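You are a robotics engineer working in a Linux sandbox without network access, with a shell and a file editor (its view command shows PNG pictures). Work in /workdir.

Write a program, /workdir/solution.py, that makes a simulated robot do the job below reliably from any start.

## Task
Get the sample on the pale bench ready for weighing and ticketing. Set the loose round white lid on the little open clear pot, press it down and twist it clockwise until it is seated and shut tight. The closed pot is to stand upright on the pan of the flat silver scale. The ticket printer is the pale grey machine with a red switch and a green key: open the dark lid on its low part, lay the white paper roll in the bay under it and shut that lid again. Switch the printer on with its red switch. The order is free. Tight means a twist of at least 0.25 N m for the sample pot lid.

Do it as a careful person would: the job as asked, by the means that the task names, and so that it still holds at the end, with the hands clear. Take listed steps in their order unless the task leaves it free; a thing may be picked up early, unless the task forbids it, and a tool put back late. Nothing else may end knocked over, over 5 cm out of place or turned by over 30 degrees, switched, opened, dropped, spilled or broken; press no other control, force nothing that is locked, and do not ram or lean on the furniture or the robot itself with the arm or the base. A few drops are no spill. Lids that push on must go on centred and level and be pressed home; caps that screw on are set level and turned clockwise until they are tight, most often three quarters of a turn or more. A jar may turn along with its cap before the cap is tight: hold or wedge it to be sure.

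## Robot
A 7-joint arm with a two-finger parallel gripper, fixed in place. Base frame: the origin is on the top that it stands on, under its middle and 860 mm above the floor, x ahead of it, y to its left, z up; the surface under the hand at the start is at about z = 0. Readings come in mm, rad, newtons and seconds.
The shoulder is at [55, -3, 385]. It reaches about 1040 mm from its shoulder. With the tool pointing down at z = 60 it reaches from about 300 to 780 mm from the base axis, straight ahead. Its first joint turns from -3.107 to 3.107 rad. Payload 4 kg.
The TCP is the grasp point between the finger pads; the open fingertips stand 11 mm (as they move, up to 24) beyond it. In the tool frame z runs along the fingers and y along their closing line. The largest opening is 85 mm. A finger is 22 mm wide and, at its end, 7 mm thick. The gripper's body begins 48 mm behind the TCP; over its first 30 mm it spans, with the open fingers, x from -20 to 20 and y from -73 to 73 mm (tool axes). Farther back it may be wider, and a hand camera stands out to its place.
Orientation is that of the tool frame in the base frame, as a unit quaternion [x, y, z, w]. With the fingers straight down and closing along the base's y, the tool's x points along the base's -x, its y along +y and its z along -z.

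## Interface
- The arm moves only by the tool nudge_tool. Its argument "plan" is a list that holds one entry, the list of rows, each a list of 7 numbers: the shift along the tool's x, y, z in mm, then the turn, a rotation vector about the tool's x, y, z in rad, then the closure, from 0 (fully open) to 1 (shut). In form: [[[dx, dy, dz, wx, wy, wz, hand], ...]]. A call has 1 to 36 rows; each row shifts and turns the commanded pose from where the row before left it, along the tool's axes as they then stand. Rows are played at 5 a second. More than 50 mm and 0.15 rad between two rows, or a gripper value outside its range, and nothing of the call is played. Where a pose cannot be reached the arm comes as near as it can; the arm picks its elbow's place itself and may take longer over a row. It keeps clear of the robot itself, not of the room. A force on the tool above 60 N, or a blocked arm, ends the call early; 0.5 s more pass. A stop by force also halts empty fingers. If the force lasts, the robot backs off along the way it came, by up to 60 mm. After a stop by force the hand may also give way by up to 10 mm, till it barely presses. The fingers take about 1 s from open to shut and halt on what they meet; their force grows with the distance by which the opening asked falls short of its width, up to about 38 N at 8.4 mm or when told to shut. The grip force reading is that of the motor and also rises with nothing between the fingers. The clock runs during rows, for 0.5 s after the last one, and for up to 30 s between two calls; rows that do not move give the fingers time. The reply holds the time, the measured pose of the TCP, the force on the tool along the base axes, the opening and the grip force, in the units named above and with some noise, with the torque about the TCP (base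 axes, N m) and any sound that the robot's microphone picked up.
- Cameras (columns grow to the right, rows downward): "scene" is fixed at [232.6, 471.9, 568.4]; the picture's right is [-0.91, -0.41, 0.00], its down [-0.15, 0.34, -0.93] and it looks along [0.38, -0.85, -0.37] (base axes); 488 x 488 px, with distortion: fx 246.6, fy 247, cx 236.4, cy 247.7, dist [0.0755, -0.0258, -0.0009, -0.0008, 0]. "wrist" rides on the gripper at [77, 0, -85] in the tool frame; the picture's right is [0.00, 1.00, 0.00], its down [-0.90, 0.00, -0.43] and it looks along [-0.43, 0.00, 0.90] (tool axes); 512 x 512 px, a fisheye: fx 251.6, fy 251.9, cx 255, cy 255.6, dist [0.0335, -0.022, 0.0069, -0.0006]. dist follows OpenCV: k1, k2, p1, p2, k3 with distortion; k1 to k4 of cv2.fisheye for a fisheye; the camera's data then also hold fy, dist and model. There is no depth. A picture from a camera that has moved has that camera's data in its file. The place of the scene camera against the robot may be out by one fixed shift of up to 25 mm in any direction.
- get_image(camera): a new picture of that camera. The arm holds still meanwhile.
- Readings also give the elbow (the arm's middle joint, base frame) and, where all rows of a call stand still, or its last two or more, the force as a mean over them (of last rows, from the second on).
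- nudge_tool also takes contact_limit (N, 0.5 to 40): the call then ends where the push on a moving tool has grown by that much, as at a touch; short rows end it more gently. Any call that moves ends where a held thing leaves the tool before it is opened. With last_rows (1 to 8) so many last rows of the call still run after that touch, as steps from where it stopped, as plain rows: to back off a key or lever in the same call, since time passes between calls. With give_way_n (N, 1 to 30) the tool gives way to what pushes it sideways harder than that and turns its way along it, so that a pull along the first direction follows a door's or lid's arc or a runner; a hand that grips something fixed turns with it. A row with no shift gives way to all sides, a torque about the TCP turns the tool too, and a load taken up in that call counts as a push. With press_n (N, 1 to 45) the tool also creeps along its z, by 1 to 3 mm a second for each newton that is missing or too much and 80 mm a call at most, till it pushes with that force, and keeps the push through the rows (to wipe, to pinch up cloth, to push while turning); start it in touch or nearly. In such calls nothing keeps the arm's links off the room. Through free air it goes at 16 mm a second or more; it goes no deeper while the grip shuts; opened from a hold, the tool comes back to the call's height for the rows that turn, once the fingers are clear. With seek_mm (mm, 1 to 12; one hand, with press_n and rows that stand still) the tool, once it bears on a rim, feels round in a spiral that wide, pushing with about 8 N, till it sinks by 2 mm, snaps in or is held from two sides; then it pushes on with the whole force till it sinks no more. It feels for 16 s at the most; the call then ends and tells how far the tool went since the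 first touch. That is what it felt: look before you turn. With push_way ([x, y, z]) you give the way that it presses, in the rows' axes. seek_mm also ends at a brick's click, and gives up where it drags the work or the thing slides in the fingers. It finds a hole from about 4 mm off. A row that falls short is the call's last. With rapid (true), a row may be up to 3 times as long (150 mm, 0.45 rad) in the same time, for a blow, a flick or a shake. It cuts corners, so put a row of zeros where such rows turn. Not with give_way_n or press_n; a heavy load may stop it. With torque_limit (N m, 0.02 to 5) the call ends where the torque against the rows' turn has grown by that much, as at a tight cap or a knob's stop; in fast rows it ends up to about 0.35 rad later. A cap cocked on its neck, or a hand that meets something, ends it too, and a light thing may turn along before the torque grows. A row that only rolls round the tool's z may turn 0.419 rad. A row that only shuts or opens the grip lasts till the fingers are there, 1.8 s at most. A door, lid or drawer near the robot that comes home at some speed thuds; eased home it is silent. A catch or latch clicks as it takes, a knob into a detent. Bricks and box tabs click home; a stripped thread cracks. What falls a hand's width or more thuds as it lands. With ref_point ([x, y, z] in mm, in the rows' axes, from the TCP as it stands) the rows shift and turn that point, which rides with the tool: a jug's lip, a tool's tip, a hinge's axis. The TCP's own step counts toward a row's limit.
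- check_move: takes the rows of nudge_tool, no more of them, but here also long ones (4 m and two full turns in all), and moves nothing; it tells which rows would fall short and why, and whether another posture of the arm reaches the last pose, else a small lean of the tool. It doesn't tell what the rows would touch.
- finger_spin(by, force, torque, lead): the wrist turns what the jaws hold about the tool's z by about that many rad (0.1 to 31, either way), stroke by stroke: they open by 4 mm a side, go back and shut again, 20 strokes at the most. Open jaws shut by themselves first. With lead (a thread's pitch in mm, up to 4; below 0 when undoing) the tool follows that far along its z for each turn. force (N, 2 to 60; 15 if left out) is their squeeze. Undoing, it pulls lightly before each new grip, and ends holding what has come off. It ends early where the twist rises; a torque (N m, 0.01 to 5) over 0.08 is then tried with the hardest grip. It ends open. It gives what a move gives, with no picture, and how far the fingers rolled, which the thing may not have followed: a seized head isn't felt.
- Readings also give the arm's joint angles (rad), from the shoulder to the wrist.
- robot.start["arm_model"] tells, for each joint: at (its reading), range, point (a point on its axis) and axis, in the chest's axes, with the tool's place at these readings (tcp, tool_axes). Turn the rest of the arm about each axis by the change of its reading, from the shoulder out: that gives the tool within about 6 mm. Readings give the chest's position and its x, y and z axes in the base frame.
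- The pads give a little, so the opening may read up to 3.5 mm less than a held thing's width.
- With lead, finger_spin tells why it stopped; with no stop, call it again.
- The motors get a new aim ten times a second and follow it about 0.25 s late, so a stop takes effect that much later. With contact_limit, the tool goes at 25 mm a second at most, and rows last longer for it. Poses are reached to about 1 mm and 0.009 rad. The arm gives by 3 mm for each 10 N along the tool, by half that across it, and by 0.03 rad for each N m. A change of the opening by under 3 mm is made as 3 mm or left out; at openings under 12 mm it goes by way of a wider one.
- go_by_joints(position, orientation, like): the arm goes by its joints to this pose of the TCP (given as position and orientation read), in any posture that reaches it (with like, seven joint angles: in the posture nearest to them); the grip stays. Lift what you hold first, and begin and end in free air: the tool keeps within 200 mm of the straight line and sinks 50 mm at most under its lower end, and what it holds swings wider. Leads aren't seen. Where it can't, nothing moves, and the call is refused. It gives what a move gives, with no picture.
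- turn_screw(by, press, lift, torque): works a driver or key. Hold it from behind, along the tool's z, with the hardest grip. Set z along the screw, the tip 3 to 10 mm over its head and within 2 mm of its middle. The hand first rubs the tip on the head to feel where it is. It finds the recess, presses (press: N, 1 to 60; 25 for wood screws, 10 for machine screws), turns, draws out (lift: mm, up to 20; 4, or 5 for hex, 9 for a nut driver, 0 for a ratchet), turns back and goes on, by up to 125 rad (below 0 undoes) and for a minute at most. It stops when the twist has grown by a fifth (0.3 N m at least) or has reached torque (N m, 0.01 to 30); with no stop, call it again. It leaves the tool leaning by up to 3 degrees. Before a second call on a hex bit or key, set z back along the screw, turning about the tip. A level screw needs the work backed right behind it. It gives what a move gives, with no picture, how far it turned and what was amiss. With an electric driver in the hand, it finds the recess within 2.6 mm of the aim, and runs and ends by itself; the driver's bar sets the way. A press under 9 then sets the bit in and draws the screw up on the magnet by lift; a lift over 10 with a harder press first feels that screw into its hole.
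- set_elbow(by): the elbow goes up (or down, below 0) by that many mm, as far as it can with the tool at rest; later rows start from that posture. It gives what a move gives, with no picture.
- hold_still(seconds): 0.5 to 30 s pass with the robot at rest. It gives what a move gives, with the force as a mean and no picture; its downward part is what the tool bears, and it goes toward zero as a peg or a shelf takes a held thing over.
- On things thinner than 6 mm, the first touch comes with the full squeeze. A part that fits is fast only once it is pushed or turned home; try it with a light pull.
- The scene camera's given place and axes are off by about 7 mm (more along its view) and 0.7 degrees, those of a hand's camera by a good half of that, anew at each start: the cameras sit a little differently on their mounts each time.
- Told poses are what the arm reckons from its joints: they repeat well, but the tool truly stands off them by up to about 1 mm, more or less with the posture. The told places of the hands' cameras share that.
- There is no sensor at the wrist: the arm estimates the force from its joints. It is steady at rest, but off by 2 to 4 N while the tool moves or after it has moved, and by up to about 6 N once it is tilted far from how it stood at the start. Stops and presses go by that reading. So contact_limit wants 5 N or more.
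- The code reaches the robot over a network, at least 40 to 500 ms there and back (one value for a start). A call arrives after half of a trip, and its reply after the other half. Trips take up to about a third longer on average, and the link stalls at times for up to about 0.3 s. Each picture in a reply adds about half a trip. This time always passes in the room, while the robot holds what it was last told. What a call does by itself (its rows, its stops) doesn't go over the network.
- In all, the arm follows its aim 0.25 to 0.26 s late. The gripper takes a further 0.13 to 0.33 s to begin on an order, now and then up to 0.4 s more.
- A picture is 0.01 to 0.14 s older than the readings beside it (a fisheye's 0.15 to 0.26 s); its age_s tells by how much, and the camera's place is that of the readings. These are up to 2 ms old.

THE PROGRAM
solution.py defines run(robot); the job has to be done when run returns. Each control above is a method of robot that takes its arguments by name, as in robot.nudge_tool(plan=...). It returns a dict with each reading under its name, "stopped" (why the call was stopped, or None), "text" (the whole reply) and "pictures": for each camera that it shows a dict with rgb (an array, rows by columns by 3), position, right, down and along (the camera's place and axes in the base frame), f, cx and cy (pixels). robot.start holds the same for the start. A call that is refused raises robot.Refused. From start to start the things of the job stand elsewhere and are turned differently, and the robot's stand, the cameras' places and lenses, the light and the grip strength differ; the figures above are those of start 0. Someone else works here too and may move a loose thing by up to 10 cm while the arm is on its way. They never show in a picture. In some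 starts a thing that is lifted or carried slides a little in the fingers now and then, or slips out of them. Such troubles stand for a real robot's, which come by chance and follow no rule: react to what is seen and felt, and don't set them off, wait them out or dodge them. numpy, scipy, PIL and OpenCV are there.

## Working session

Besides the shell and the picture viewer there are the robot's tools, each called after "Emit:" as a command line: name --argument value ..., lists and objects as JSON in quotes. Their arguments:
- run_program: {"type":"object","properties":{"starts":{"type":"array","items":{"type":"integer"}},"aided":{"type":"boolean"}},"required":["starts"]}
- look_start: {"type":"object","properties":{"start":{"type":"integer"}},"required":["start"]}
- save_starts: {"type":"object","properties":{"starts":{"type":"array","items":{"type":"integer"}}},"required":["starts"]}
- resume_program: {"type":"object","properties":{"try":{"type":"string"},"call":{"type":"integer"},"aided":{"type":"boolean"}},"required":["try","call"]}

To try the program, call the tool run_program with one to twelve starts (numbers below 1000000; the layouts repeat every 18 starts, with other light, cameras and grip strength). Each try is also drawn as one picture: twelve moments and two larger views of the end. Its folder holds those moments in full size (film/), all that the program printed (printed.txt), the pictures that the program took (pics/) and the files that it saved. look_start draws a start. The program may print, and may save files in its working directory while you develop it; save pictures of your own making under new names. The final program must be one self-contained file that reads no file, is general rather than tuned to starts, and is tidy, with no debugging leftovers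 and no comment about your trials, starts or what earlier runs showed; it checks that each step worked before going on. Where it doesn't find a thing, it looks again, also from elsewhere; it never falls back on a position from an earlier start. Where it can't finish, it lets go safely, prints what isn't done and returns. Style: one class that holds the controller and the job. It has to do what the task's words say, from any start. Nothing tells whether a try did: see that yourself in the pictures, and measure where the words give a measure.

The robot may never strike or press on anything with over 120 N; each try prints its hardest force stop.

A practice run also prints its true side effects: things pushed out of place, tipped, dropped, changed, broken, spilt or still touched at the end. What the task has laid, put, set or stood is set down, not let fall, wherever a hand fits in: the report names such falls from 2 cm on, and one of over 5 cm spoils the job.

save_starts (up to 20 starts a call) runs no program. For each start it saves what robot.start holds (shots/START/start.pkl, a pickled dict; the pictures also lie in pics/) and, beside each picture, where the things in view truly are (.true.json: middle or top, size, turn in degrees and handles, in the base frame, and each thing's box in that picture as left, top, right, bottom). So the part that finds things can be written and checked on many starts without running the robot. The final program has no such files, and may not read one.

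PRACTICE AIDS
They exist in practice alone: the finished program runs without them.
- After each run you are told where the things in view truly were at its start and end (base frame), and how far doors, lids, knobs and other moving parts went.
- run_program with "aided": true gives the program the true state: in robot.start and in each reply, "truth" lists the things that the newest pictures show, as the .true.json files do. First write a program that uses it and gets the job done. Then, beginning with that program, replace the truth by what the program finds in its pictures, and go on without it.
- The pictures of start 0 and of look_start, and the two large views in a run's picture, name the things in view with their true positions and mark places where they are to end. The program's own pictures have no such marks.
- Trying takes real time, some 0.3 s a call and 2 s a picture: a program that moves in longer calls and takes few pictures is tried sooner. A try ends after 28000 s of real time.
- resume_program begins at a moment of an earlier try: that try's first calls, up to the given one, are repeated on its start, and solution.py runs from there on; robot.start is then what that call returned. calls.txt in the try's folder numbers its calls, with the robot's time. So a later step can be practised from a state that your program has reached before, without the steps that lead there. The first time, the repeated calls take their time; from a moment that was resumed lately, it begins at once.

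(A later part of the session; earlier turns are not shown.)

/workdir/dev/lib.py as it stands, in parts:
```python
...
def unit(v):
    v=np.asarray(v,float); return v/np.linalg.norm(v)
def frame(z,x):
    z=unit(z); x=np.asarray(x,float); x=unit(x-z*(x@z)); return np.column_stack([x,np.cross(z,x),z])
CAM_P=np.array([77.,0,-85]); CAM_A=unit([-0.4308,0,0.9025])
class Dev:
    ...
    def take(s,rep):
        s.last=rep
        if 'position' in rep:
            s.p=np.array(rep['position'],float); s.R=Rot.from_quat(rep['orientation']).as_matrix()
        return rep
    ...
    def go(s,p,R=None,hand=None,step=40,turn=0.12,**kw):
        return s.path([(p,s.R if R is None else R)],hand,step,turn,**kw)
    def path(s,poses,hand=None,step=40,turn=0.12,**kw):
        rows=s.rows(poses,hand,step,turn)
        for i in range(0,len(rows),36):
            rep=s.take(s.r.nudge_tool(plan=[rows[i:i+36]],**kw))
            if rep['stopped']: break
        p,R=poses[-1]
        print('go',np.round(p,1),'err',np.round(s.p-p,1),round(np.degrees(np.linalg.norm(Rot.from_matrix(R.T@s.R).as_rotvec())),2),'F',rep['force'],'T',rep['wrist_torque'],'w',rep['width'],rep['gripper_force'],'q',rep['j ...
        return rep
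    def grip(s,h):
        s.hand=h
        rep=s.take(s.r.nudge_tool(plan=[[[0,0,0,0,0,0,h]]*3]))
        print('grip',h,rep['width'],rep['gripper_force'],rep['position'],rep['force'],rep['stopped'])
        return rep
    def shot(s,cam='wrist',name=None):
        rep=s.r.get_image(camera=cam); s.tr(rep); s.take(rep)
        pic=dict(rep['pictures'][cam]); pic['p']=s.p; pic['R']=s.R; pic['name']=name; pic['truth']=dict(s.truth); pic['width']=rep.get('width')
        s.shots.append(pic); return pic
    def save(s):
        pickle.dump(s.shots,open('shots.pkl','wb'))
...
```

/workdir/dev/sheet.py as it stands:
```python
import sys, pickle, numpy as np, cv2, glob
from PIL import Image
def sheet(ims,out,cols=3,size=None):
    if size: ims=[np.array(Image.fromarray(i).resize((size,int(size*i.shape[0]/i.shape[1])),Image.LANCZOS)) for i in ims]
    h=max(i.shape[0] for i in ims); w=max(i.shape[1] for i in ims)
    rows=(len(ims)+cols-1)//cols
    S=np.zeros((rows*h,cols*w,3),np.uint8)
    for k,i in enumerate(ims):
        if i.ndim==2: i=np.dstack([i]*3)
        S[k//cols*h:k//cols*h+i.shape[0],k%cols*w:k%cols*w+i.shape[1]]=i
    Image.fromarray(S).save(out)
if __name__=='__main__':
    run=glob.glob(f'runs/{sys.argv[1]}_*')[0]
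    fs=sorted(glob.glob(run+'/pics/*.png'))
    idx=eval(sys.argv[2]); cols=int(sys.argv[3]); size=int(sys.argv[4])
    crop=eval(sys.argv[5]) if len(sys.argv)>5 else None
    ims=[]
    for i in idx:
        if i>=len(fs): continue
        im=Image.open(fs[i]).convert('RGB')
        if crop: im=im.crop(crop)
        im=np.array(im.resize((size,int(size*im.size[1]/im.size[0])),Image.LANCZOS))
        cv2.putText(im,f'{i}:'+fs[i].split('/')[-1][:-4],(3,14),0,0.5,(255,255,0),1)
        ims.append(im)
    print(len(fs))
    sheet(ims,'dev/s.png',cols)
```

View /workdir/dev/s.png

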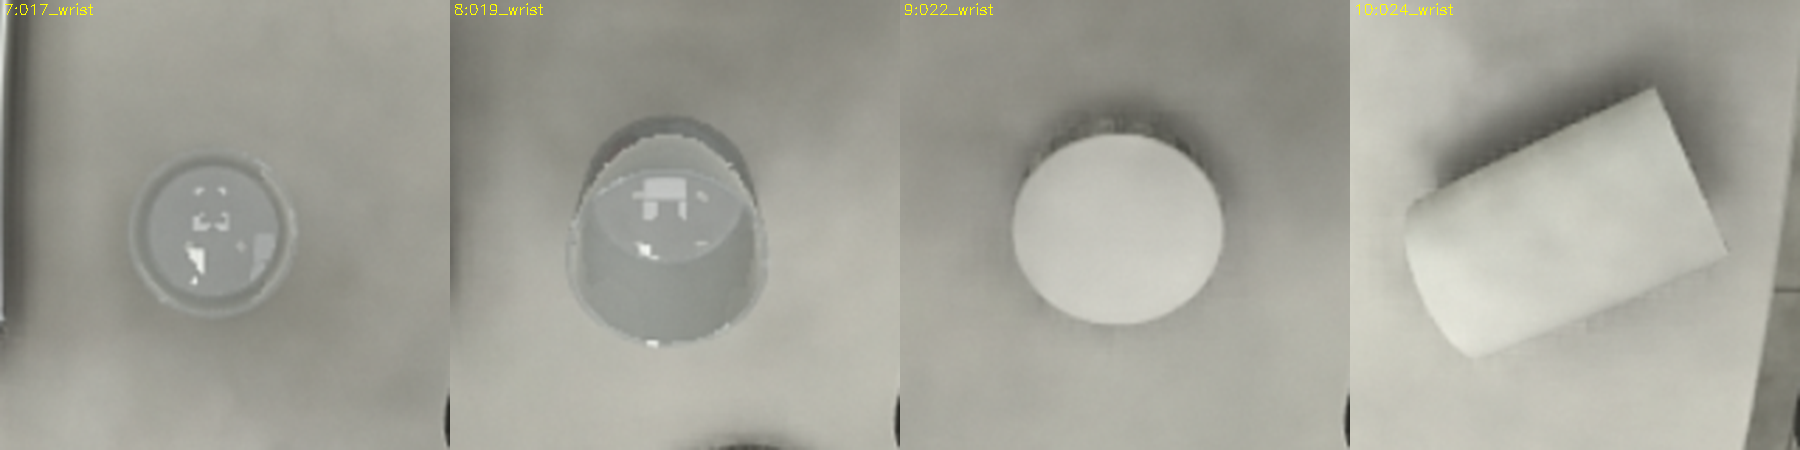

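View /workdir/runs/002_start6/film.png

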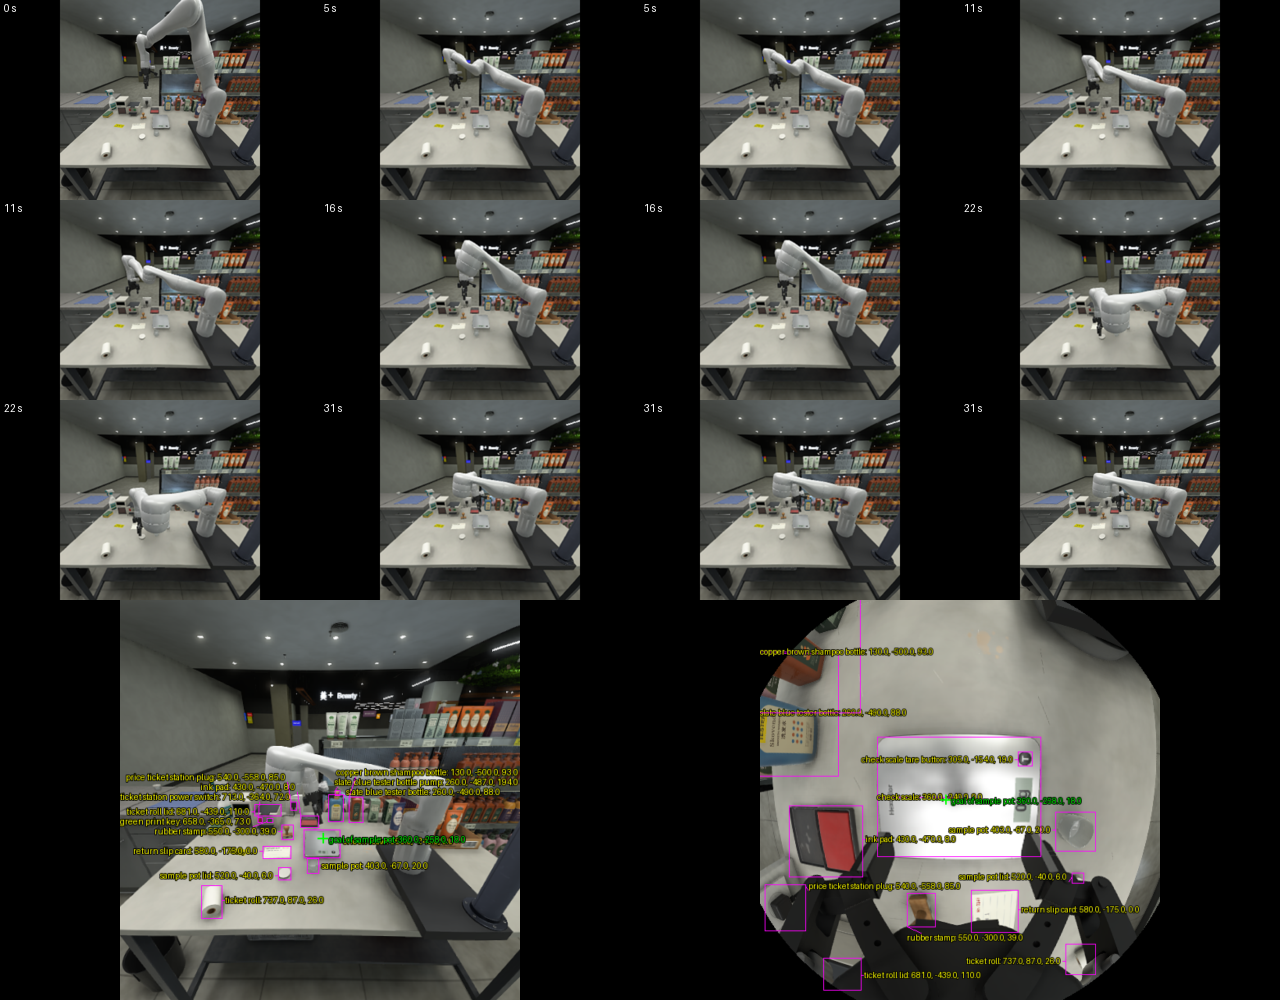

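```bash
cd /workdir && cat >> dev/lib.py <<'E'
class Arm:
    def __init__(s,start):
        m=start['arm_model']; s.at=np.array(m['at']); s.lim=np.array(m['range'])
        C=np.array(start['chest position']); A=np.array(start['chest axes']).T
        s.pt=np.array(m['point'])@A.T+C; s.ax=np.array(m['axis'])@A.T; s.ax/=np.linalg.norm(s.ax,axis=1)[:,None]
        s.tcp=A@np.array(m['tcp'])+C; s.R0=Rot.from_matrix(A@np.array(m['tool_axes']).T).as_matrix()
        s.K=np.array([[[0,-a[2],a[1]],[a[2],0,-a[0]],[-a[1],a[0],0]] for a in s.ax]); s.K2=s.K@s.K
    def fk(s,q):
        d=q-s.at; Rs=np.eye(3)+np.sin(d)[:,None,None]*s.K+(1-np.cos(d))[:,None,None]*s.K2
        R=np.eye(3); t=np.zeros(3); P=np.empty((7,3)); A=np.empty((7,3))
        for i in range(7):
            P[i]=R@s.pt[i]+t; A[i]=R@s.ax[i]
            R=R@Rs[i]; t=P[i]-R@s.pt[i]
        return R@s.tcp+t,R@s.R0,P,A
    def ik(s,p,R,q=None,n=60):
        if q is None:
            w=p-R[:,2]*310; az=np.arctan2(w[1],w[0]-60)
            best=None
            for q7 in (0,2.2,-2.2):
                r=s.ik(p,R,np.array([az*s.ax[0][2],0.7,0,1.3,0,1.0,q7]))
                if r is not None: return r
            return None
        q=np.array(q,float)
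        for it in range(n):
            t,Q,P,A=s.fk(q)
            e=np.r_[(p-t)/300,Rot.from_matrix(R@Q.T).as_rotvec()]
            J=np.vstack([np.cross(A,t-P).T/300,A.T])
            Ji=J.T@np.linalg.inv(J@J.T+1e-3*np.eye(6))
            z=np.zeros(7); z[2]=-q[2]*0.5
            dq=Ji@e+(z-Ji@(J@z))*(it<n-20)
            q=np.clip(q+dq*min(1,0.5/np.abs(dq).max()),s.lim[:,0],s.lim[:,1])
            if np.abs(dq).max()<1e-3: break
        return q if np.linalg.norm(e)<3e-3 else None
def project(pic,X):
    C=np.array([pic['right'],pic['down'],pic['along']]); Y=(np.asarray(X,float)-pic['position'])@C.T
    k=pic['dist']
    if pic['model']=='fisheye':
        r=np.hypot(Y[...,0],Y[...,1])+1e-9; t=np.arctan2(r,Y[...,2]); t2=t*t
        g=t*(1+t2*(k[0]+t2*(k[1]+t2*(k[2]+t2*k[3]))))/r
        x,y=Y[...,0]*g,Y[...,1]*g
    else:
        a,b=Y[...,0]/Y[...,2],Y[...,1]/Y[...,2]; r2=a*a+b*b; g=1+r2*(k[0]+r2*(k[1]+r2*k[4]))
        x=a*g+2*k[2]*a*b+k[3]*(r2+2*a*a); y=b*g+k[2]*(r2+2*b*b)+2*k[3]*a*b
    return np.stack([pic['f']*x+pic['cx'],pic['fy']*y+pic['cy']],-1)
def ortho(pic,o,eu,ev,ur,vr,res=0.5,grid=20):
    u=np.arange(ur[0],ur[1],res); v=np.arange(vr[1],vr[0],-res)
    X=np.asarray(o)+u[None,:,None]*np.asarray(eu)+v[:,None,None]*np.asarray(ev)
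    m=project(pic,X).astype(np.float32)
    im=cv2.remap(pic['rgb'],m[...,0],m[...,1],cv2.INTER_CUBIC)
    if grid:
        for g in range(int(np.ceil(ur[0]/grid))*grid,int(ur[1]),grid):
            x=int((g-ur[0])/res); im[::6,x]=(255,255,0); cv2.putText(im,str(g),(x-8,10),0,0.33,(0,255,255),1)
        for g in range(int(np.ceil((vr[0]+1)/grid))*grid,int(vr[1]),grid):
            y=int((vr[1]-g)/res); im[y,::6]=(255,255,0); cv2.putText(im,str(g),(0,y+3),0,0.33,(0,255,255),1)
    return im
def tool(az,tilt,roll=0):
    """tool leaning toward azimuth az by tilt from straight down; roll 0 puts the camera on the outer side"""
    h=np.array([np.cos(az),np.sin(az),0]); z=h*np.sin(tilt)+np.array([0,0,-np.cos(tilt)]); x=h*np.cos(tilt)+np.array([0,0,np.sin(tilt)])
    return frame(z,x)@Rot.from_rotvec([0,0,roll]).as_matrix()
def _jump(s,p,R):
    if not hasattr(s,'arm'): s.arm=Arm(s.r.start if 'arm_model' in s.r.start else ARM0)
    q=s.arm.ik(np.asarray(p,float),R)
    if q is None: print('no ik',p); return None
    rep=s.take(s.r.go_by_joints(position=list(map(float,p)),orientation=list(map(float,Rot.from_matrix(R).as_quat())),like=list(map(float,q))))
    print('jump',np.round(p),'err',np.round(s.p-p,1),np.round(q,2),rep['joint angles'],rep['stopped'],rep['time_s'])
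    return rep
Dev.jump=_jump
E
cat > dev/t1.py <<'E'
import sys; sys.path.insert(0,'dev')
from lib import *
from sheet import sheet
st=pickle.load(open('shots/6/start.pkl','rb'))
arm=Arm(st)
print(arm.fk(np.array([0.206, 1.367, 1.632, 1.827, -1.087, 1.564, -1.513]))[0])
print(arm.fk(np.array([-0.354, 1.37, 1.639, 0.616, -1.571, 1.735, -2.166]))[0])
import time; t=time.time()
print(arm.ik(np.array([500,0,100.]),tool(0,0)), time.time()-t)
print(arm.ik(np.array([925,-49,26.]),tool(0,0.6)))
S=pickle.load(open('runs/002_start6/shots.pkl','rb'))
o=np.array([680,-503,0.])
sheet([ortho(S[i],o+[0,0,113],[1,0,0],[0,1,0],(-100,160),(-40,200),0.4) for i in (4,2)],'dev/s.png',2)
E
python3 dev/t1.py
```

```text
[ 367.8090379  -240.80033477  161.39683068]
[ 638.04342053 -411.14493337  210.98621619]
[-5.09285194e-03  7.68952860e-01 -2.93599219e-03  1.88475901e+00
  4.49347658e-03  4.88055170e-01 -4.93995100e-04] 0.0017547607421875
[-0.07384574  1.45089618 -0.00427262  0.63128476 -0.08544685  0.46240498
  0.13981573]
```

View /workdir/dev/s.png

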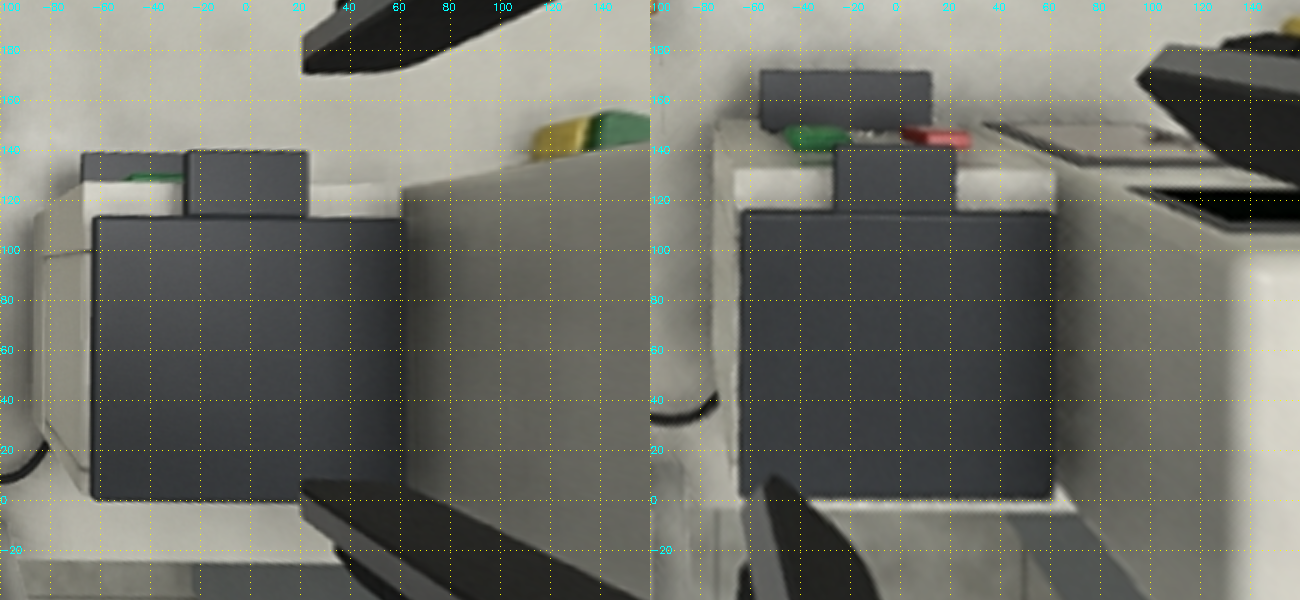

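```bash
cd /workdir && cat >> dev/lib.py <<'E'
def _view(s,target,dist,R,name=None,jump=False):
    p=np.asarray(target)-R@(CAM_A*dist+CAM_P)
    if jump: s.jump(p,R)
    else: s.go(p,R)
    return s.shot(name=name)
Dev.view=_view
def printer(d):
    t=d.truth['ticket roll lid']; u=unit(t['axis']); v=np.cross([0,0,1],u)
    o=np.array(t['pivot'])-60*u; o[2]=0
    return o,np.column_stack([u,v,[0,0,1]])
E
cat > dev/e1.py <<'E'
def run(robot):
    d=Dev(robot); rad=np.radians
    o,F=printer(d); P=lambda *x:o+F@np.array(x,float)
    az0=np.arctan2(-F[1,1],-F[0,1])
    d.view(P(0,70,110),300,tool(az0,rad(25)),jump=True)
    d.view(P(0,100,110),200,tool(az0,rad(25)))
    d.view(P(20,135,80),220,tool(az0,rad(60)))
    d.view(P(20,135,80),200,tool(az0,rad(80)))
    d.view(P(20,135,80),220,tool(az0,rad(60)))
    d.view(P(0,135,90),200,tool(az0+rad(50),rad(70)))
    d.view(P(0,135,90),220,tool(az0,rad(60)))
    d.view(P(0,135,90),200,tool(az0-rad(40),rad(70)))
    d.save()
E
cat dev/lib.py dev/e1.py > solution.py
```

```text
(no output)
```

Emit:
run_program --starts '[12]' --aided true

```text
start 12: the program ran to its end; ended at 19 s after 16 calls; force stops 0; side effects: none; picture: runs/003_start12/film.png
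truly, at the start (base frame, mm): sample pot middle [694.0, -13.0, 20.0], turned 120.0 degrees; check scale pan top [540.0, 258.0, 18.0], turned 0.0 degrees; ticket roll lid middle [219.0, 439.0, 110.0], turned to -0.0 degrees (shut 0.0, open 105.0); ticket roll middle [322.0, -61.0, 26.0], turned 171.0 degrees; ticket station power switch middle [187.0, 364.0, 72.0], turned to -8.0 degrees (shut -8.0, open 8.0)
truly, at the end (base frame, mm): sample pot middle [694.0, -13.0, 20.0], turned 120.0 degrees; check scale pan top [540.0, 258.0, 18.0], turned 0.0 degrees; ticket roll lid middle [219.0, 439.0, 110.0], turned to -0.0 degrees (shut 0.0, open 105.0); ticket roll middle [322.0, -61.0, 26.0], turned 171.0 degrees; ticket station power switch middle [187.0, 364.0, 72.0], turned to -8.0 degrees (shut -8.0, open 8.0); green print key middle [242.0, 365.0, 73.0], slid to -0.0 (shut 0.0, open 4.0); rubber stamp middle [350.0, 300.0, 39.0], turned 10.0 degrees; price ticket station middle [159.0, 421.0, 95.0], turned 0.0 degrees; return slip card middle [320.0, 175.0, 0.0], turned 4.0 degrees; old yellow offer ticket middle [130.0, 180.0, 0.0], turned -12.0 degrees; price ticket station cord middle [317.0, 534.0, 14.0]; price ticket station plug middle [360.0, 558.0, 85.0], turned 0.0 degrees; sample pot lid middle [380.0, 40.0, 6.0], turned 0.0 degrees; ink pad middle [470.0, 470.0, 8.0], turned 0.0 degrees; check scale middle [540.0, 240.0, 9.0], turned 0.0 degrees; sponge middle [-70.0, 360.0, 16.0]
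truly, parts that move: ticket roll lid turns from 0 (shut) to 105 (open) degrees: -0 at the start, -0 to -0 on the way, -0 at the end; ticket station power switch turns from -8 (shut) to 8 (open) degrees: -8 at the start, -8 to -8 on the way, -8 at the end; green print key slides from 0 (shut) to 4 (open) mm: -0 at the start, -0 to -0 on the way, -0 at the end; slate blue tester bottle pump slides from 0 (shut) to 8 (open) mm: -0 at the start, -0 to -0 on the way, -0 at the end; spray bottle trigger turns from 0 (shut) to 20 (open) degrees: -0 at the start, -0 to -0 on the way, -0 at the end; check scale tare button slides from 0 (shut) to 2 (open) mm: -0 at the start, -0 to -0 on the way, -0 at the end
jump [220. 402. 300.] err [0.1 0.3 0.2] [ 1.03  0.21 -0.    2.12 -0.49  0.48  0.93] [1.011, 0.208, -0.028, 2.117, -0.464, 0.483, 0.911] None 5.7
go [220.  370.9 200.4] err [ 0.3 -0.  -0.1] 0.17 F [0.3, 1.0, -0.6] T [-0.26, 0.16, 0.04] w 85.2 0.0 q [0.618, 0.459, -0.464, 2.327, -0.892, 0.04, 1.457] None t 7.5
go [200.  278.6 152.2] err [14.3 67.4 35. ] 25.44 F [-0.3, -0.7, -1.3] T [-0.05, 0.17, -0.02] w 85.2 0.1 q [0.106, 0.808, -1.056, 2.527, -0.658, -0.461, 1.433] None t 9.4
go [200.  275.5 105.6] err [14.4 70.5 81.3] 45.44 F [-0.2, -0.6, -1.3] T [-0.06, 0.18, -0.01] w 85.2 0.1 q [0.106, 0.806, -1.054, 2.525, -0.658, -0.461, 1.433] None t 10.6
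go [200.  278.6 152.2] err [14.4 67.4 34.7] 25.44 F [-0.2, -0.5, -1.3] T [-0.06, 0.18, -0.01] w 85.2 0.0 q [0.106, 0.806, -1.054, 2.525, -0.658, -0.461, 1.433] None t 11.9
go [286.3 312.3 131.3] err [ 0.2 -0.5  0.6] 0.35 F [1.0, -1.0, 1.6] T [-0.39, -0.17, 0.22] w 85.2 0.0 q [-0.291, 1.504, -0.939, 1.688, 0.007, 0.965, 2.117] None t 14.7
go [220.  278.6 162.2] err [13.9  7.4 -6.3] 10.0 F [0.1, 1.0, -0.1] T [-0.09, 0.17, 0.17] w 85.2 0.1 q [-0.672, 1.587, -1.04, 2.525, -0.482, -0.264, 2.428] None t 17.8
go [164.3 301.7 131.3] err [ 69.8 -15.6  24.6] 50.48 F [0.4, 1.0, -0.2] T [-0.09, 0.18, 0.2] w 85.2 0.1 q [-0.672, 1.587, -1.04, 2.525, -0.482, -0.262, 2.428] None t 19.0
```

```bash
cd /workdir && cat > dev/t1.py <<'E'
import sys; sys.path.insert(0,'dev')
from lib import *
from sheet import sheet
S=pickle.load(open('runs/003_start12/shots.pkl','rb'))
for n in ['price ticket station','green print key','sponge','price ticket station cord','rubber stamp']: print(S[-1]['truth'][n])
o=np.array([220,503,0.]); u=np.array([-1,0,0.]); v=np.array([0,-1,0.]); w=np.array([0,0,1.])
a=[np.array(cv2.resize(S[i]['rgb'],(600,600),interpolation=cv2.INTER_CUBIC)) for i in (0,2,5)]
a+=[ortho(S[i],o+v*134,-u,w,(-200,100),(-20,220),0.5) for i in (2,5,6)]
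sheet(a,'dev/s.png',3)
E
python3 dev/t1.py
```

```text
{'name': 'price ticket station', 'centre': [159.0, 421.0, 95.0], 'size': [252.0, 167.0, 190.0], 'yaw': 0.0, 'tilt': 0, 'foot_top_z': [0.0, 190.0]}
{'name': 'green print key', 'centre': [242.0, 365.0, 73.0], 'handles': [[242.0, 361.0, 73.0]], 'moves': 'slides', 'axis': [0.0, 1.0, 0.0], 'now': -0.0, 'shut_open': [0.0, 4.0]}
{'name': 'sponge', 'centre': [-70.0, 360.0, 16.0], 'corners': [[-92.0, 409.0, 3.0], [-107.0, 321.0, 3.0], [-48.0, 311.0, 17.0], [-33.0, 399.0, 29.0]], 'top_z': 32.0}
{'name': 'price ticket station cord', 'centre': [317.0, 534.0, 14.0], 'corners': [[357.0, 551.0, 42.0], [250.0, 507.0, 20.0], [250.0, 507.0, 20.0], [362.0, 539.0, 9.0]], 'top_z': 55.0}
{'name': 'rubber stamp', 'centre': [350.0, 300.0, 39.0], 'size': [62.0, 32.0, 78.0], 'yaw': 10.0, 'tilt': 0, 'foot_top_z': [0.0, 78.0], 'handles': [[350.0, 300.0, 61.0]]}
```

View /workdir/dev/s.png

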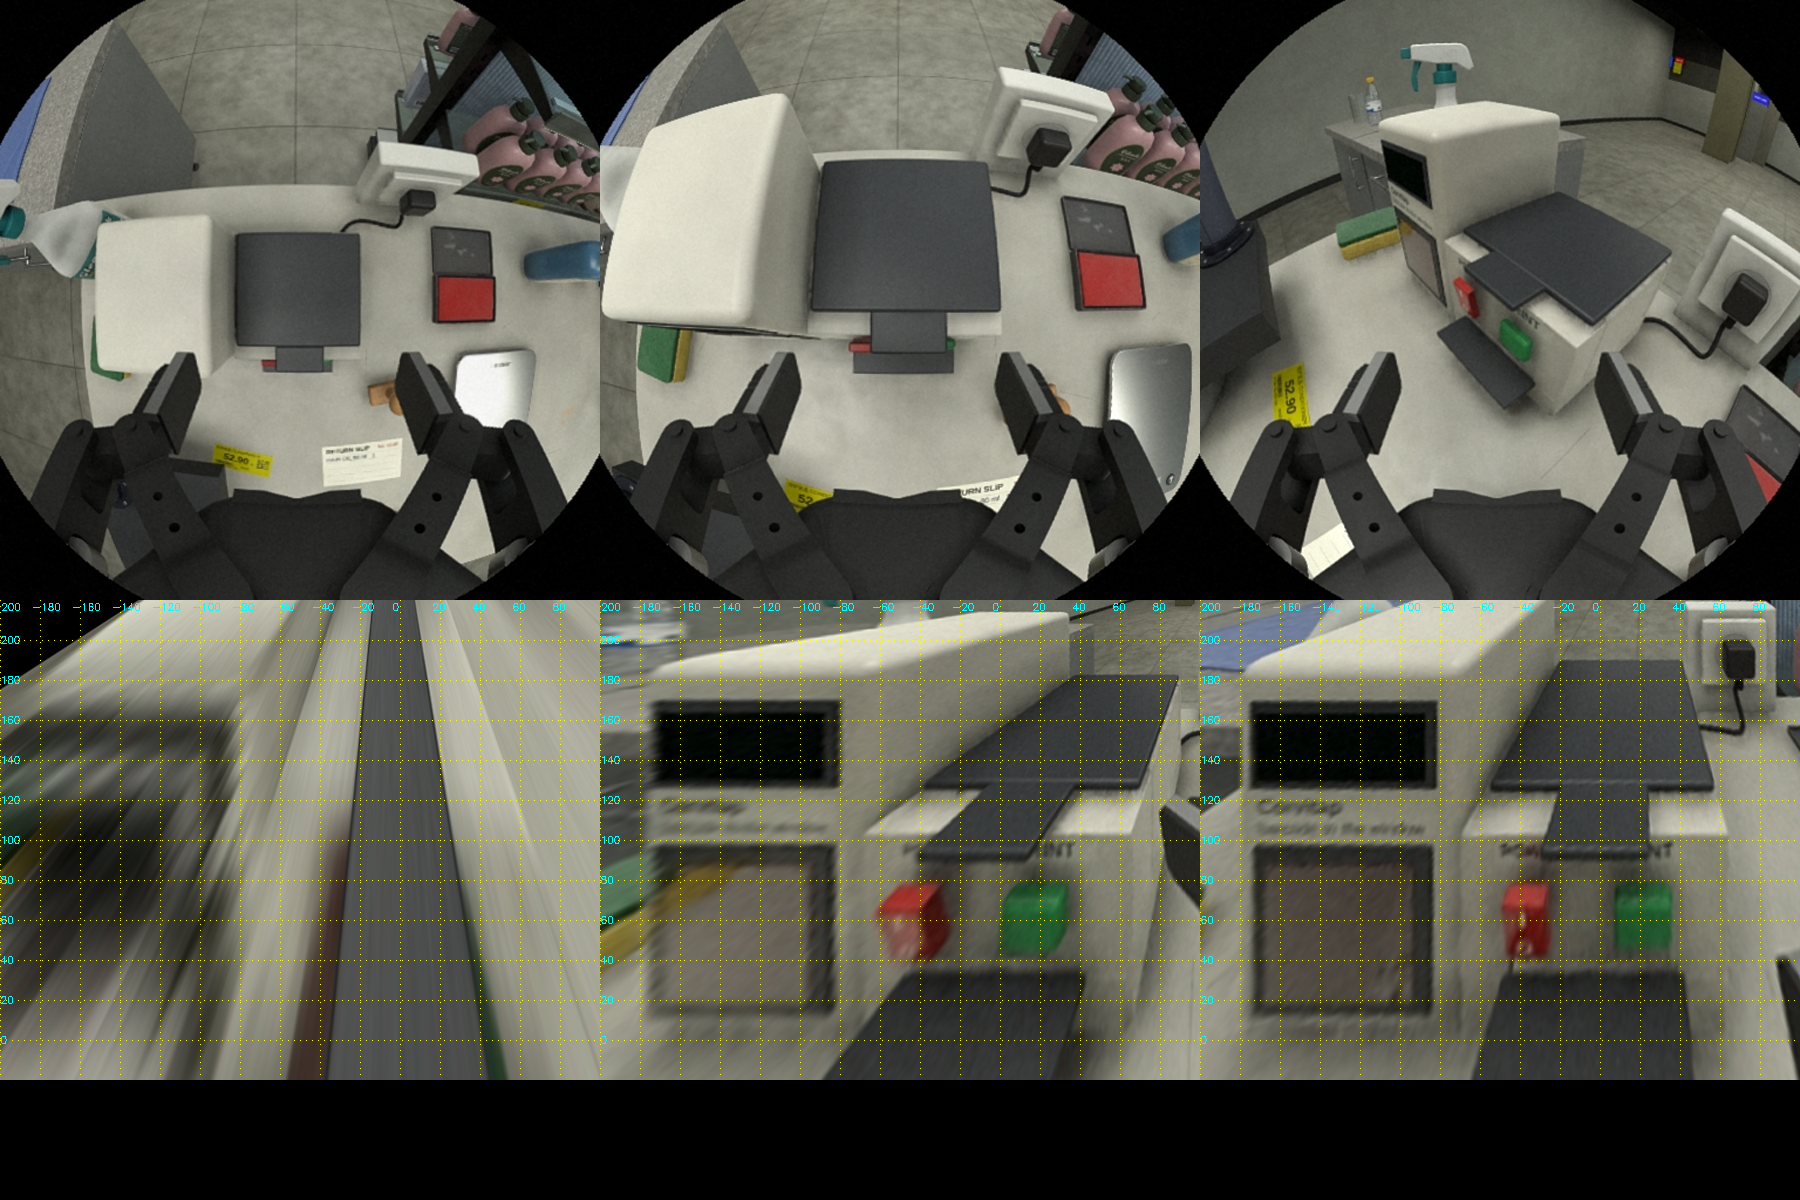

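```bash
cd /workdir && cat > dev/e1.py <<'E'
def run(robot):
    d=Dev(robot); rad=np.radians
    o,F=printer(d); P=lambda *x:o+F@np.array(x,float)
    az0=np.arctan2(-F[1,1],-F[0,1])
    R=tool(0,0)
    d.jump([600,60,200],R)
    for h in (0,0.2,0.4,0.6,0.8,1.0):
        d.go([600,60,35],R); d.grip(h); d.grip(h)
        d.shot()
        r=d.go([600,60,0],R,step=2,contact_limit=6)
        r=d.take(robot.hold_still(seconds=0.6)); print('   TOUCH',h,r['width'],r['position'],r['force'])
    d.go([600,60,250],R)
    R=tool(az0+rad(30),rad(60))
    tip=np.array([11,0,24.])
    at=lambda *x:P(*x)-R@tip
    d.jump(at(6,190,200),R)
    d.go(at(6,175,98),R); d.shot()
    d.go(at(6,120,98),R,step=2,contact_limit=6)
    r=d.take(robot.hold_still(seconds=0.6)); c=F.T@(d.p+d.R@tip-o); print('front',c,r['force']); d.shot()
    v0=c[1]+2
    d.go(at(6,v0,98),R)
    d.go(at(6,v0,120),R,step=3); d.shot(); print(d.truth['ticket roll lid']['now'])
    for a in (15,30,45,60):
        d.go(at(6,120*np.cos(rad(a)),110+120*np.sin(rad(a))),R,step=8); d.shot(); print(a,d.truth['ticket roll lid']['now'])
    d.go(at(6,120*np.cos(rad(50)),110+120*np.sin(rad(50))),R,step=8); d.shot(); print(50,d.truth['ticket roll lid']['now'])
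    for a in (60,75,85,92,100):
        d.go(at(6,120*np.cos(rad(a)),110+120*np.sin(rad(a))),R,step=8); d.shot(); print(a,d.truth['ticket roll lid']['now'],d.last['text'][-200:])
    d.go(at(6,80,260),R)
    d.grip(0)
    d.view(P(0,60,80),260,tool(az0+rad(45),rad(35)))
    d.view(P(0,60,80),260,tool(az0+rad(0),rad(40)))
    d.view(P(0,60,80),260,tool(az0+rad(0),rad(25)))
    d.view(P(0,60,80),280,tool(az0+rad(70),rad(50)))
    d.save()
E
cat dev/lib.py dev/e1.py > solution.py
```

```text
(no output)
```

Emit:
run_program --starts '[6]' --aided true

```text
start 6: the program ran to its end; ended at 118 s after 77 calls; force stops 0; side effects: none; picture: runs/004_start6/film.png
truly, at the start (base frame, mm): sample pot middle [403.0, -67.0, 20.0], turned -116.0 degrees; check scale pan top [360.0, -258.0, 18.0], turned 180.0 degrees; ticket roll lid middle [681.0, -439.0, 110.0], turned to -0.0 degrees (shut 0.0, open 105.0); ticket roll middle [737.0, 87.0, 26.0], turned 117.0 degrees; ticket station power switch middle [713.0, -364.0, 72.0], turned to -8.0 degrees (shut -8.0, open 8.0); rubber stamp middle [550.0, -300.0, 39.0], turned -170.0 degrees; green print key middle [658.0, -365.0, 73.0], slid to -0.0 (shut 0.0, open 4.0); slate blue tester bottle pump middle [260.0, -487.0, 194.0], slid to -0.0 (shut 0.0, open 8.0); check scale middle [360.0, -240.0, 9.0], turned 180.0 degrees; return slip card middle [580.0, -175.0, 0.0], turned -176.0 degrees; check scale tare button middle [305.0, -154.0, 19.0], slid to -0.0 (shut 0.0, open 2.0); sample pot lid middle [520.0, -40.0, 6.0], turned 180.0 degrees; price ticket station plug middle [540.0, -558.0, 85.0], turned 180.0 degrees; ink pad middle [430.0, -470.0, 8.0], turned 180.0 degrees
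truly, at the end (base frame, mm): sample pot middle [403.0, -67.0, 20.0], turned -116.0 degrees; check scale pan top [360.0, -258.0, 18.0], turned 180.0 degrees; ticket roll lid middle [681.0, -517.0, 173.0], turned to 102.2 degrees (shut 0.0, open 105.0); ticket roll middle [737.0, 87.0, 26.0], turned 117.0 degrees; ticket roll bay top [682.0, -447.0, 35.0], turned 180.0 degrees; ticket station power switch middle [713.0, -364.0, 72.0], turned to -8.0 degrees (shut -8.0, open 8.0); green print key middle [658.0, -365.0, 73.0], slid to -0.0 (shut 0.0, open 4.0); price ticket station plug middle [540.0, -558.0, 85.0], turned 180.0 degrees; rubber stamp middle [550.0, -300.0, 39.0], turned -170.0 degrees; price ticket station middle [741.0, -422.0, 95.0], turned 180.0 degrees; price ticket station cord middle [583.0, -535.0, 14.0]; ink pad middle [430.0, -470.0, 8.0], turned 180.0 degrees; return slip card middle [580.0, -175.0, 0.0], turned -176.0 degrees; slate blue tester bottle pump middle [260.0, -487.0, 194.0], slid to -0.0 (shut 0.0, open 8.0); check scale middle [360.0, -240.0, 9.0], turned 180.0 degrees; slate blue tester bottle middle [260.0, -490.0, 88.0], turned 180.0 degrees
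truly, parts that move: ticket roll lid turns from 0 (shut) to 105 (open) degrees: -0 at the start, -0 to 102.2 on the way, 102.2 at the end; ticket station power switch turns from -8 (shut) to 8 (open) degrees: -8 at the start, -8 to -8 on the way, -8 at the end; green print key slides from 0 (shut) to 4 (open) mm: -0 at the start, -0 to -0 on the way, -0 at the end; slate blue tester bottle pump slides from 0 (shut) to 8 (open) mm: -0 at the start, -0 to -0 on the way, -0 at the end; check scale tare button slides from 0 (shut) to 2 (open) mm: -0 at the start, -0 to -0 on the way, -0 at the end; spray bottle trigger turns from 0 (shut) to 20 (open) degrees: -0 at the start, -0 to -0 on the way, -0 at the end
0.01, -0.36, 0.32] w 0.0 20.3 q [0.171, 1.164, 0.782, 1.676, -0.761, -0.248, -0.281] None t 86.2
30 31.7
go [ 672.9 -395.4  197.3] err [-0.3 -0.2 -0. ] 0.23 F [-1.6, -2.5, -2.8] T [0.06, -0.35, 0.18] w 0.0 21.0 q [0.129, 1.112, 0.785, 1.663, -0.717, -0.222, -0.26] None t 88.5
45 46.9
go [ 672.9 -420.2  216.4] err [-0.3  0.1 -0.4] 0.38 F [-2.5, -0.6, -2.2] T [0.03, -0.34, 0.15] w 0.0 20.4 q [0.066, 1.072, 0.764, 1.637, -0.668, -0.211, -0.244] None t 90.7
60 61.9
go [ 672.9 -403.1  204.4] err [-0.8  0.  -0.1] 0.19 F [-3.2, -1.8, -2.0] T [0.04, -0.47, 0.37] w 0.0 20.8 q [0.113, 1.098, 0.785, 1.656, -0.705, -0.213, -0.255] None t 92.8
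50 61.9
go [ 672.9 -420.2  216.4] err [0.6 0.  0.1] 0.36 F [-0.3, -1.5, -1.0] T [0.26, -0.15, -0.08] w 0.0 20.6 q [0.068, 1.07, 0.771, 1.628, -0.672, -0.19, -0.241] None t 94.7
60 61.9 taken
go [ 672.9 -449.2  228.4] err [0.1 0.3 0.5] 0.28 F [-1.6, -2.9, -2.0] T [0.05, -0.3, 0.15] w 0.0 20.6 q [0.002, 1.054, 0.754, 1.588, -0.632, -0.18, -0.225] None t 96.7
75 76.9 taken
go [ 672.9 -469.8  232. ] err [ 0.  -0.6 -0.3] 0.41 F [-2.2, -1.6, -2.5] T [0.02, -0.39, 0.23] w 0.0 20.9 q [-0.059, 1.049, 0.719, 1.557, -0.599, -0.188, -0.22] None t 98.6
85 87.2 taken
go [ 672.9 -484.4  232.4] err [-0.4 -0.1 -0. ] 0.36 F [-0.5, -2.7, -1.8] T [0.1, -0.2, 0.06] w 0.0 20.9 q [-0.099, 1.045, 0.703, 1.524, -0.576, -0.162, -0.209] None t 100.3
92 94.0 taken
go [ 672.9 -501.1  230.7] err [-0.1  0.4 -1.1] 0.26 F [-1.8, -0.5, -1.5] T [-0.12, -0.23, 0.15] w 0.0 21.0 q [-0.134, 1.061, 0.689, 1.492, -0.564, -0.168, -0.208] None t 102.1
100 102.1 taken
go [ 672.9 -400.2  262.5] err [-1.7 -0.6  0.6] 0.16 F [-2.1, -2.4, -2.4] T [0.03, -0.34, 0.26] w 0.0 20.7 q [0.162, 1.004, 0.874, 1.665, -0.679, -0.11, -0.232] None t 104.1
grip 0 85.0 0.0 [672.6, -400.3, 263.5] [-2.4, -2.5, -1.9] None
go [ 639.6 -402.6  222.7] err [ 0.7 -0.   0.2] 0.3 F [-1.1, -2.5, -1.5] T [0.31, -0.22, 0.13] w 85.0 0.0 q [-0.337, 0.798, 0.361, 1.522, -0.382, 0.271, 0.061] None t 108.7
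go [ 680.  -373.6  217.1] err [-0.6 -0.6 -0.5] 0.33 F [-1.1, -0.7, -0.5] T [0.09, -0.09, 0.11] w 85.0 0.1 q [0.119, 1.232, 1.112, 1.03, -0.443, 0.941, -1.037] None t 111.5
go [ 680.  -411.5  230.4] err [ 0.4  1.6 -0.3] 0.4 F [-0.4, -1.6, -0.5] T [0.31, 0.0, 0.01] w 85.0 0.0 q [-0.164, 1.19, 0.96, 0.712, -0.52, 1.223, -0.911] None t 113.4
go [ 585.6 -408.7  221.2] err [ 0.4 -0.5  1. ] 0.22 F [-1.4, 0.3, -1.3] T [-0.03, -0.34, -0.01] w 85.0 0.0 q [-1.216, 0.86, -0.604, 1.845, 0.096, -0.234, 0.525] None t 117.2
```

```bash
cd /workdir && grep -E "TOUCH|front|^grip" runs/004_start6/printed.txt | cut -c1-200; grep -A7 front runs/004_start6/printed.txt | cut -c1-150; python3 -c "
import pickle
S=pickle.load(open('runs/004_start6/shots.pkl','rb')); print(len(S)); print(S[-1]['truth']['ticket roll bay'])"; python3 dev/sheet.py 004 "[9,13,21,22,23,24]" 3 600
```

```text
grip 0 85.0 0.1 [600.3, 61.2, 35.6] [-1.0, -0.5, 1.1] None
grip 0 85.0 0.1 [600.3, 61.2, 35.6] [-1.1, -0.5, 1.1] None
   TOUCH 0 85.0 [600.9, 59.8, 11.0] [-1.6, -1.1, 0.8]
grip 0.2 68.2 0.1 [599.5, 59.8, 34.8] [-0.5, -0.1, -0.1] None
grip 0.2 68.2 0.1 [599.5, 59.8, 34.7] [-0.5, -0.1, 0.0] None
   TOUCH 0.2 68.2 [599.8, 60.2, 16.9] [-1.4, 0.6, 1.5]
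grip 0.4 51.1 0.0 [599.7, 60.1, 34.9] [-2.1, -1.1, -0.3] None
grip 0.4 51.1 0.0 [599.7, 60.1, 34.7] [-2.1, -1.1, -0.4] None
   TOUCH 0.4 51.1 [599.9, 60.4, 20.8] [-1.5, -2.8, 2.0]
grip 0.6 34.3 0.0 [599.6, 59.5, 34.4] [-0.5, 0.2, 0.4] None
grip 0.6 34.3 0.1 [599.6, 59.5, 34.4] [-0.5, 0.2, 0.3] None
   TOUCH 0.6 34.3 [599.9, 59.4, 23.3] [-0.6, 0.1, 1.6]
grip 0.8 17.1 0.0 [599.5, 59.9, 34.4] [0.3, -1.3, -0.5] None
grip 0.8 17.1 0.1 [599.5, 59.9, 34.4] [0.3, -1.2, -0.5] None
   TOUCH 0.8 17.1 [600.5, 60.0, 24.5] [-0.7, 0.1, 0.6]
grip 1.0 0.0 20.8 [600.0, 60.5, 35.0] [-0.1, -1.6, -0.3] None
grip 1.0 0.0 20.6 [600.0, 60.5, 35.0] [-0.1, -1.7, -0.3] None
   TOUCH 1.0 0.0 [600.1, 60.5, 24.0] [-1.8, -0.5, 0.5]
front [  6.73848324 134.53507308  97.62242856] [-1.1, -0.9, -0.5]
grip 0 85.0 0.0 [672.6, -400.3, 263.5] [-2.4, -2.5, -1.9] None
front [  6.73848324 134.53507308  97.62242856] [-1.1, -0.9, -0.5]
go [ 672.9 -343.7  100.5] err [-0.9  0.2  0.7] 0.16 F [-2.1, -1.9, -2.5] T [0.05, -0.38, 0.16] w 0.0 20.2 q [0.229, 1.312, 0.754, 1.66, -0.859, -0.311
go [ 672.9 -343.7  122.5] err [-0.7 -0.2 -0.4] 0.41 F [-0.9, -2.0, -2.1] T [0.13, -0.24, 0.13] w 0.0 20.2 q [0.229, 1.264, 0.764, 1.676, -0.841, -0.28
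7.3
go [ 672.9 -364.3  143.5] err [ 0.6 -0.4  0.8] 0.28 F [-1.9, -2.3, -2.6] T [0.0, -0.44, 0.22] w 0.0 20.7 q [0.183, 1.216, 0.759, 1.674, -0.789, -0.29,
15 20.1
go [ 672.9 -376.3  172.5] err [ 0.5  0.6 -0.7] 0.23 F [-2.2, -2.1, -2.2] T [0.01, -0.36, 0.32] w 0.0 20.3 q [0.171, 1.164, 0.782, 1.676, -0.761, -0.24
30 31.7
23
{'name': 'ticket roll bay', 'top': [682.0, -447.0, 35.0], 'size': [98.0, 92.0], 'yaw': 180.0}
25
```

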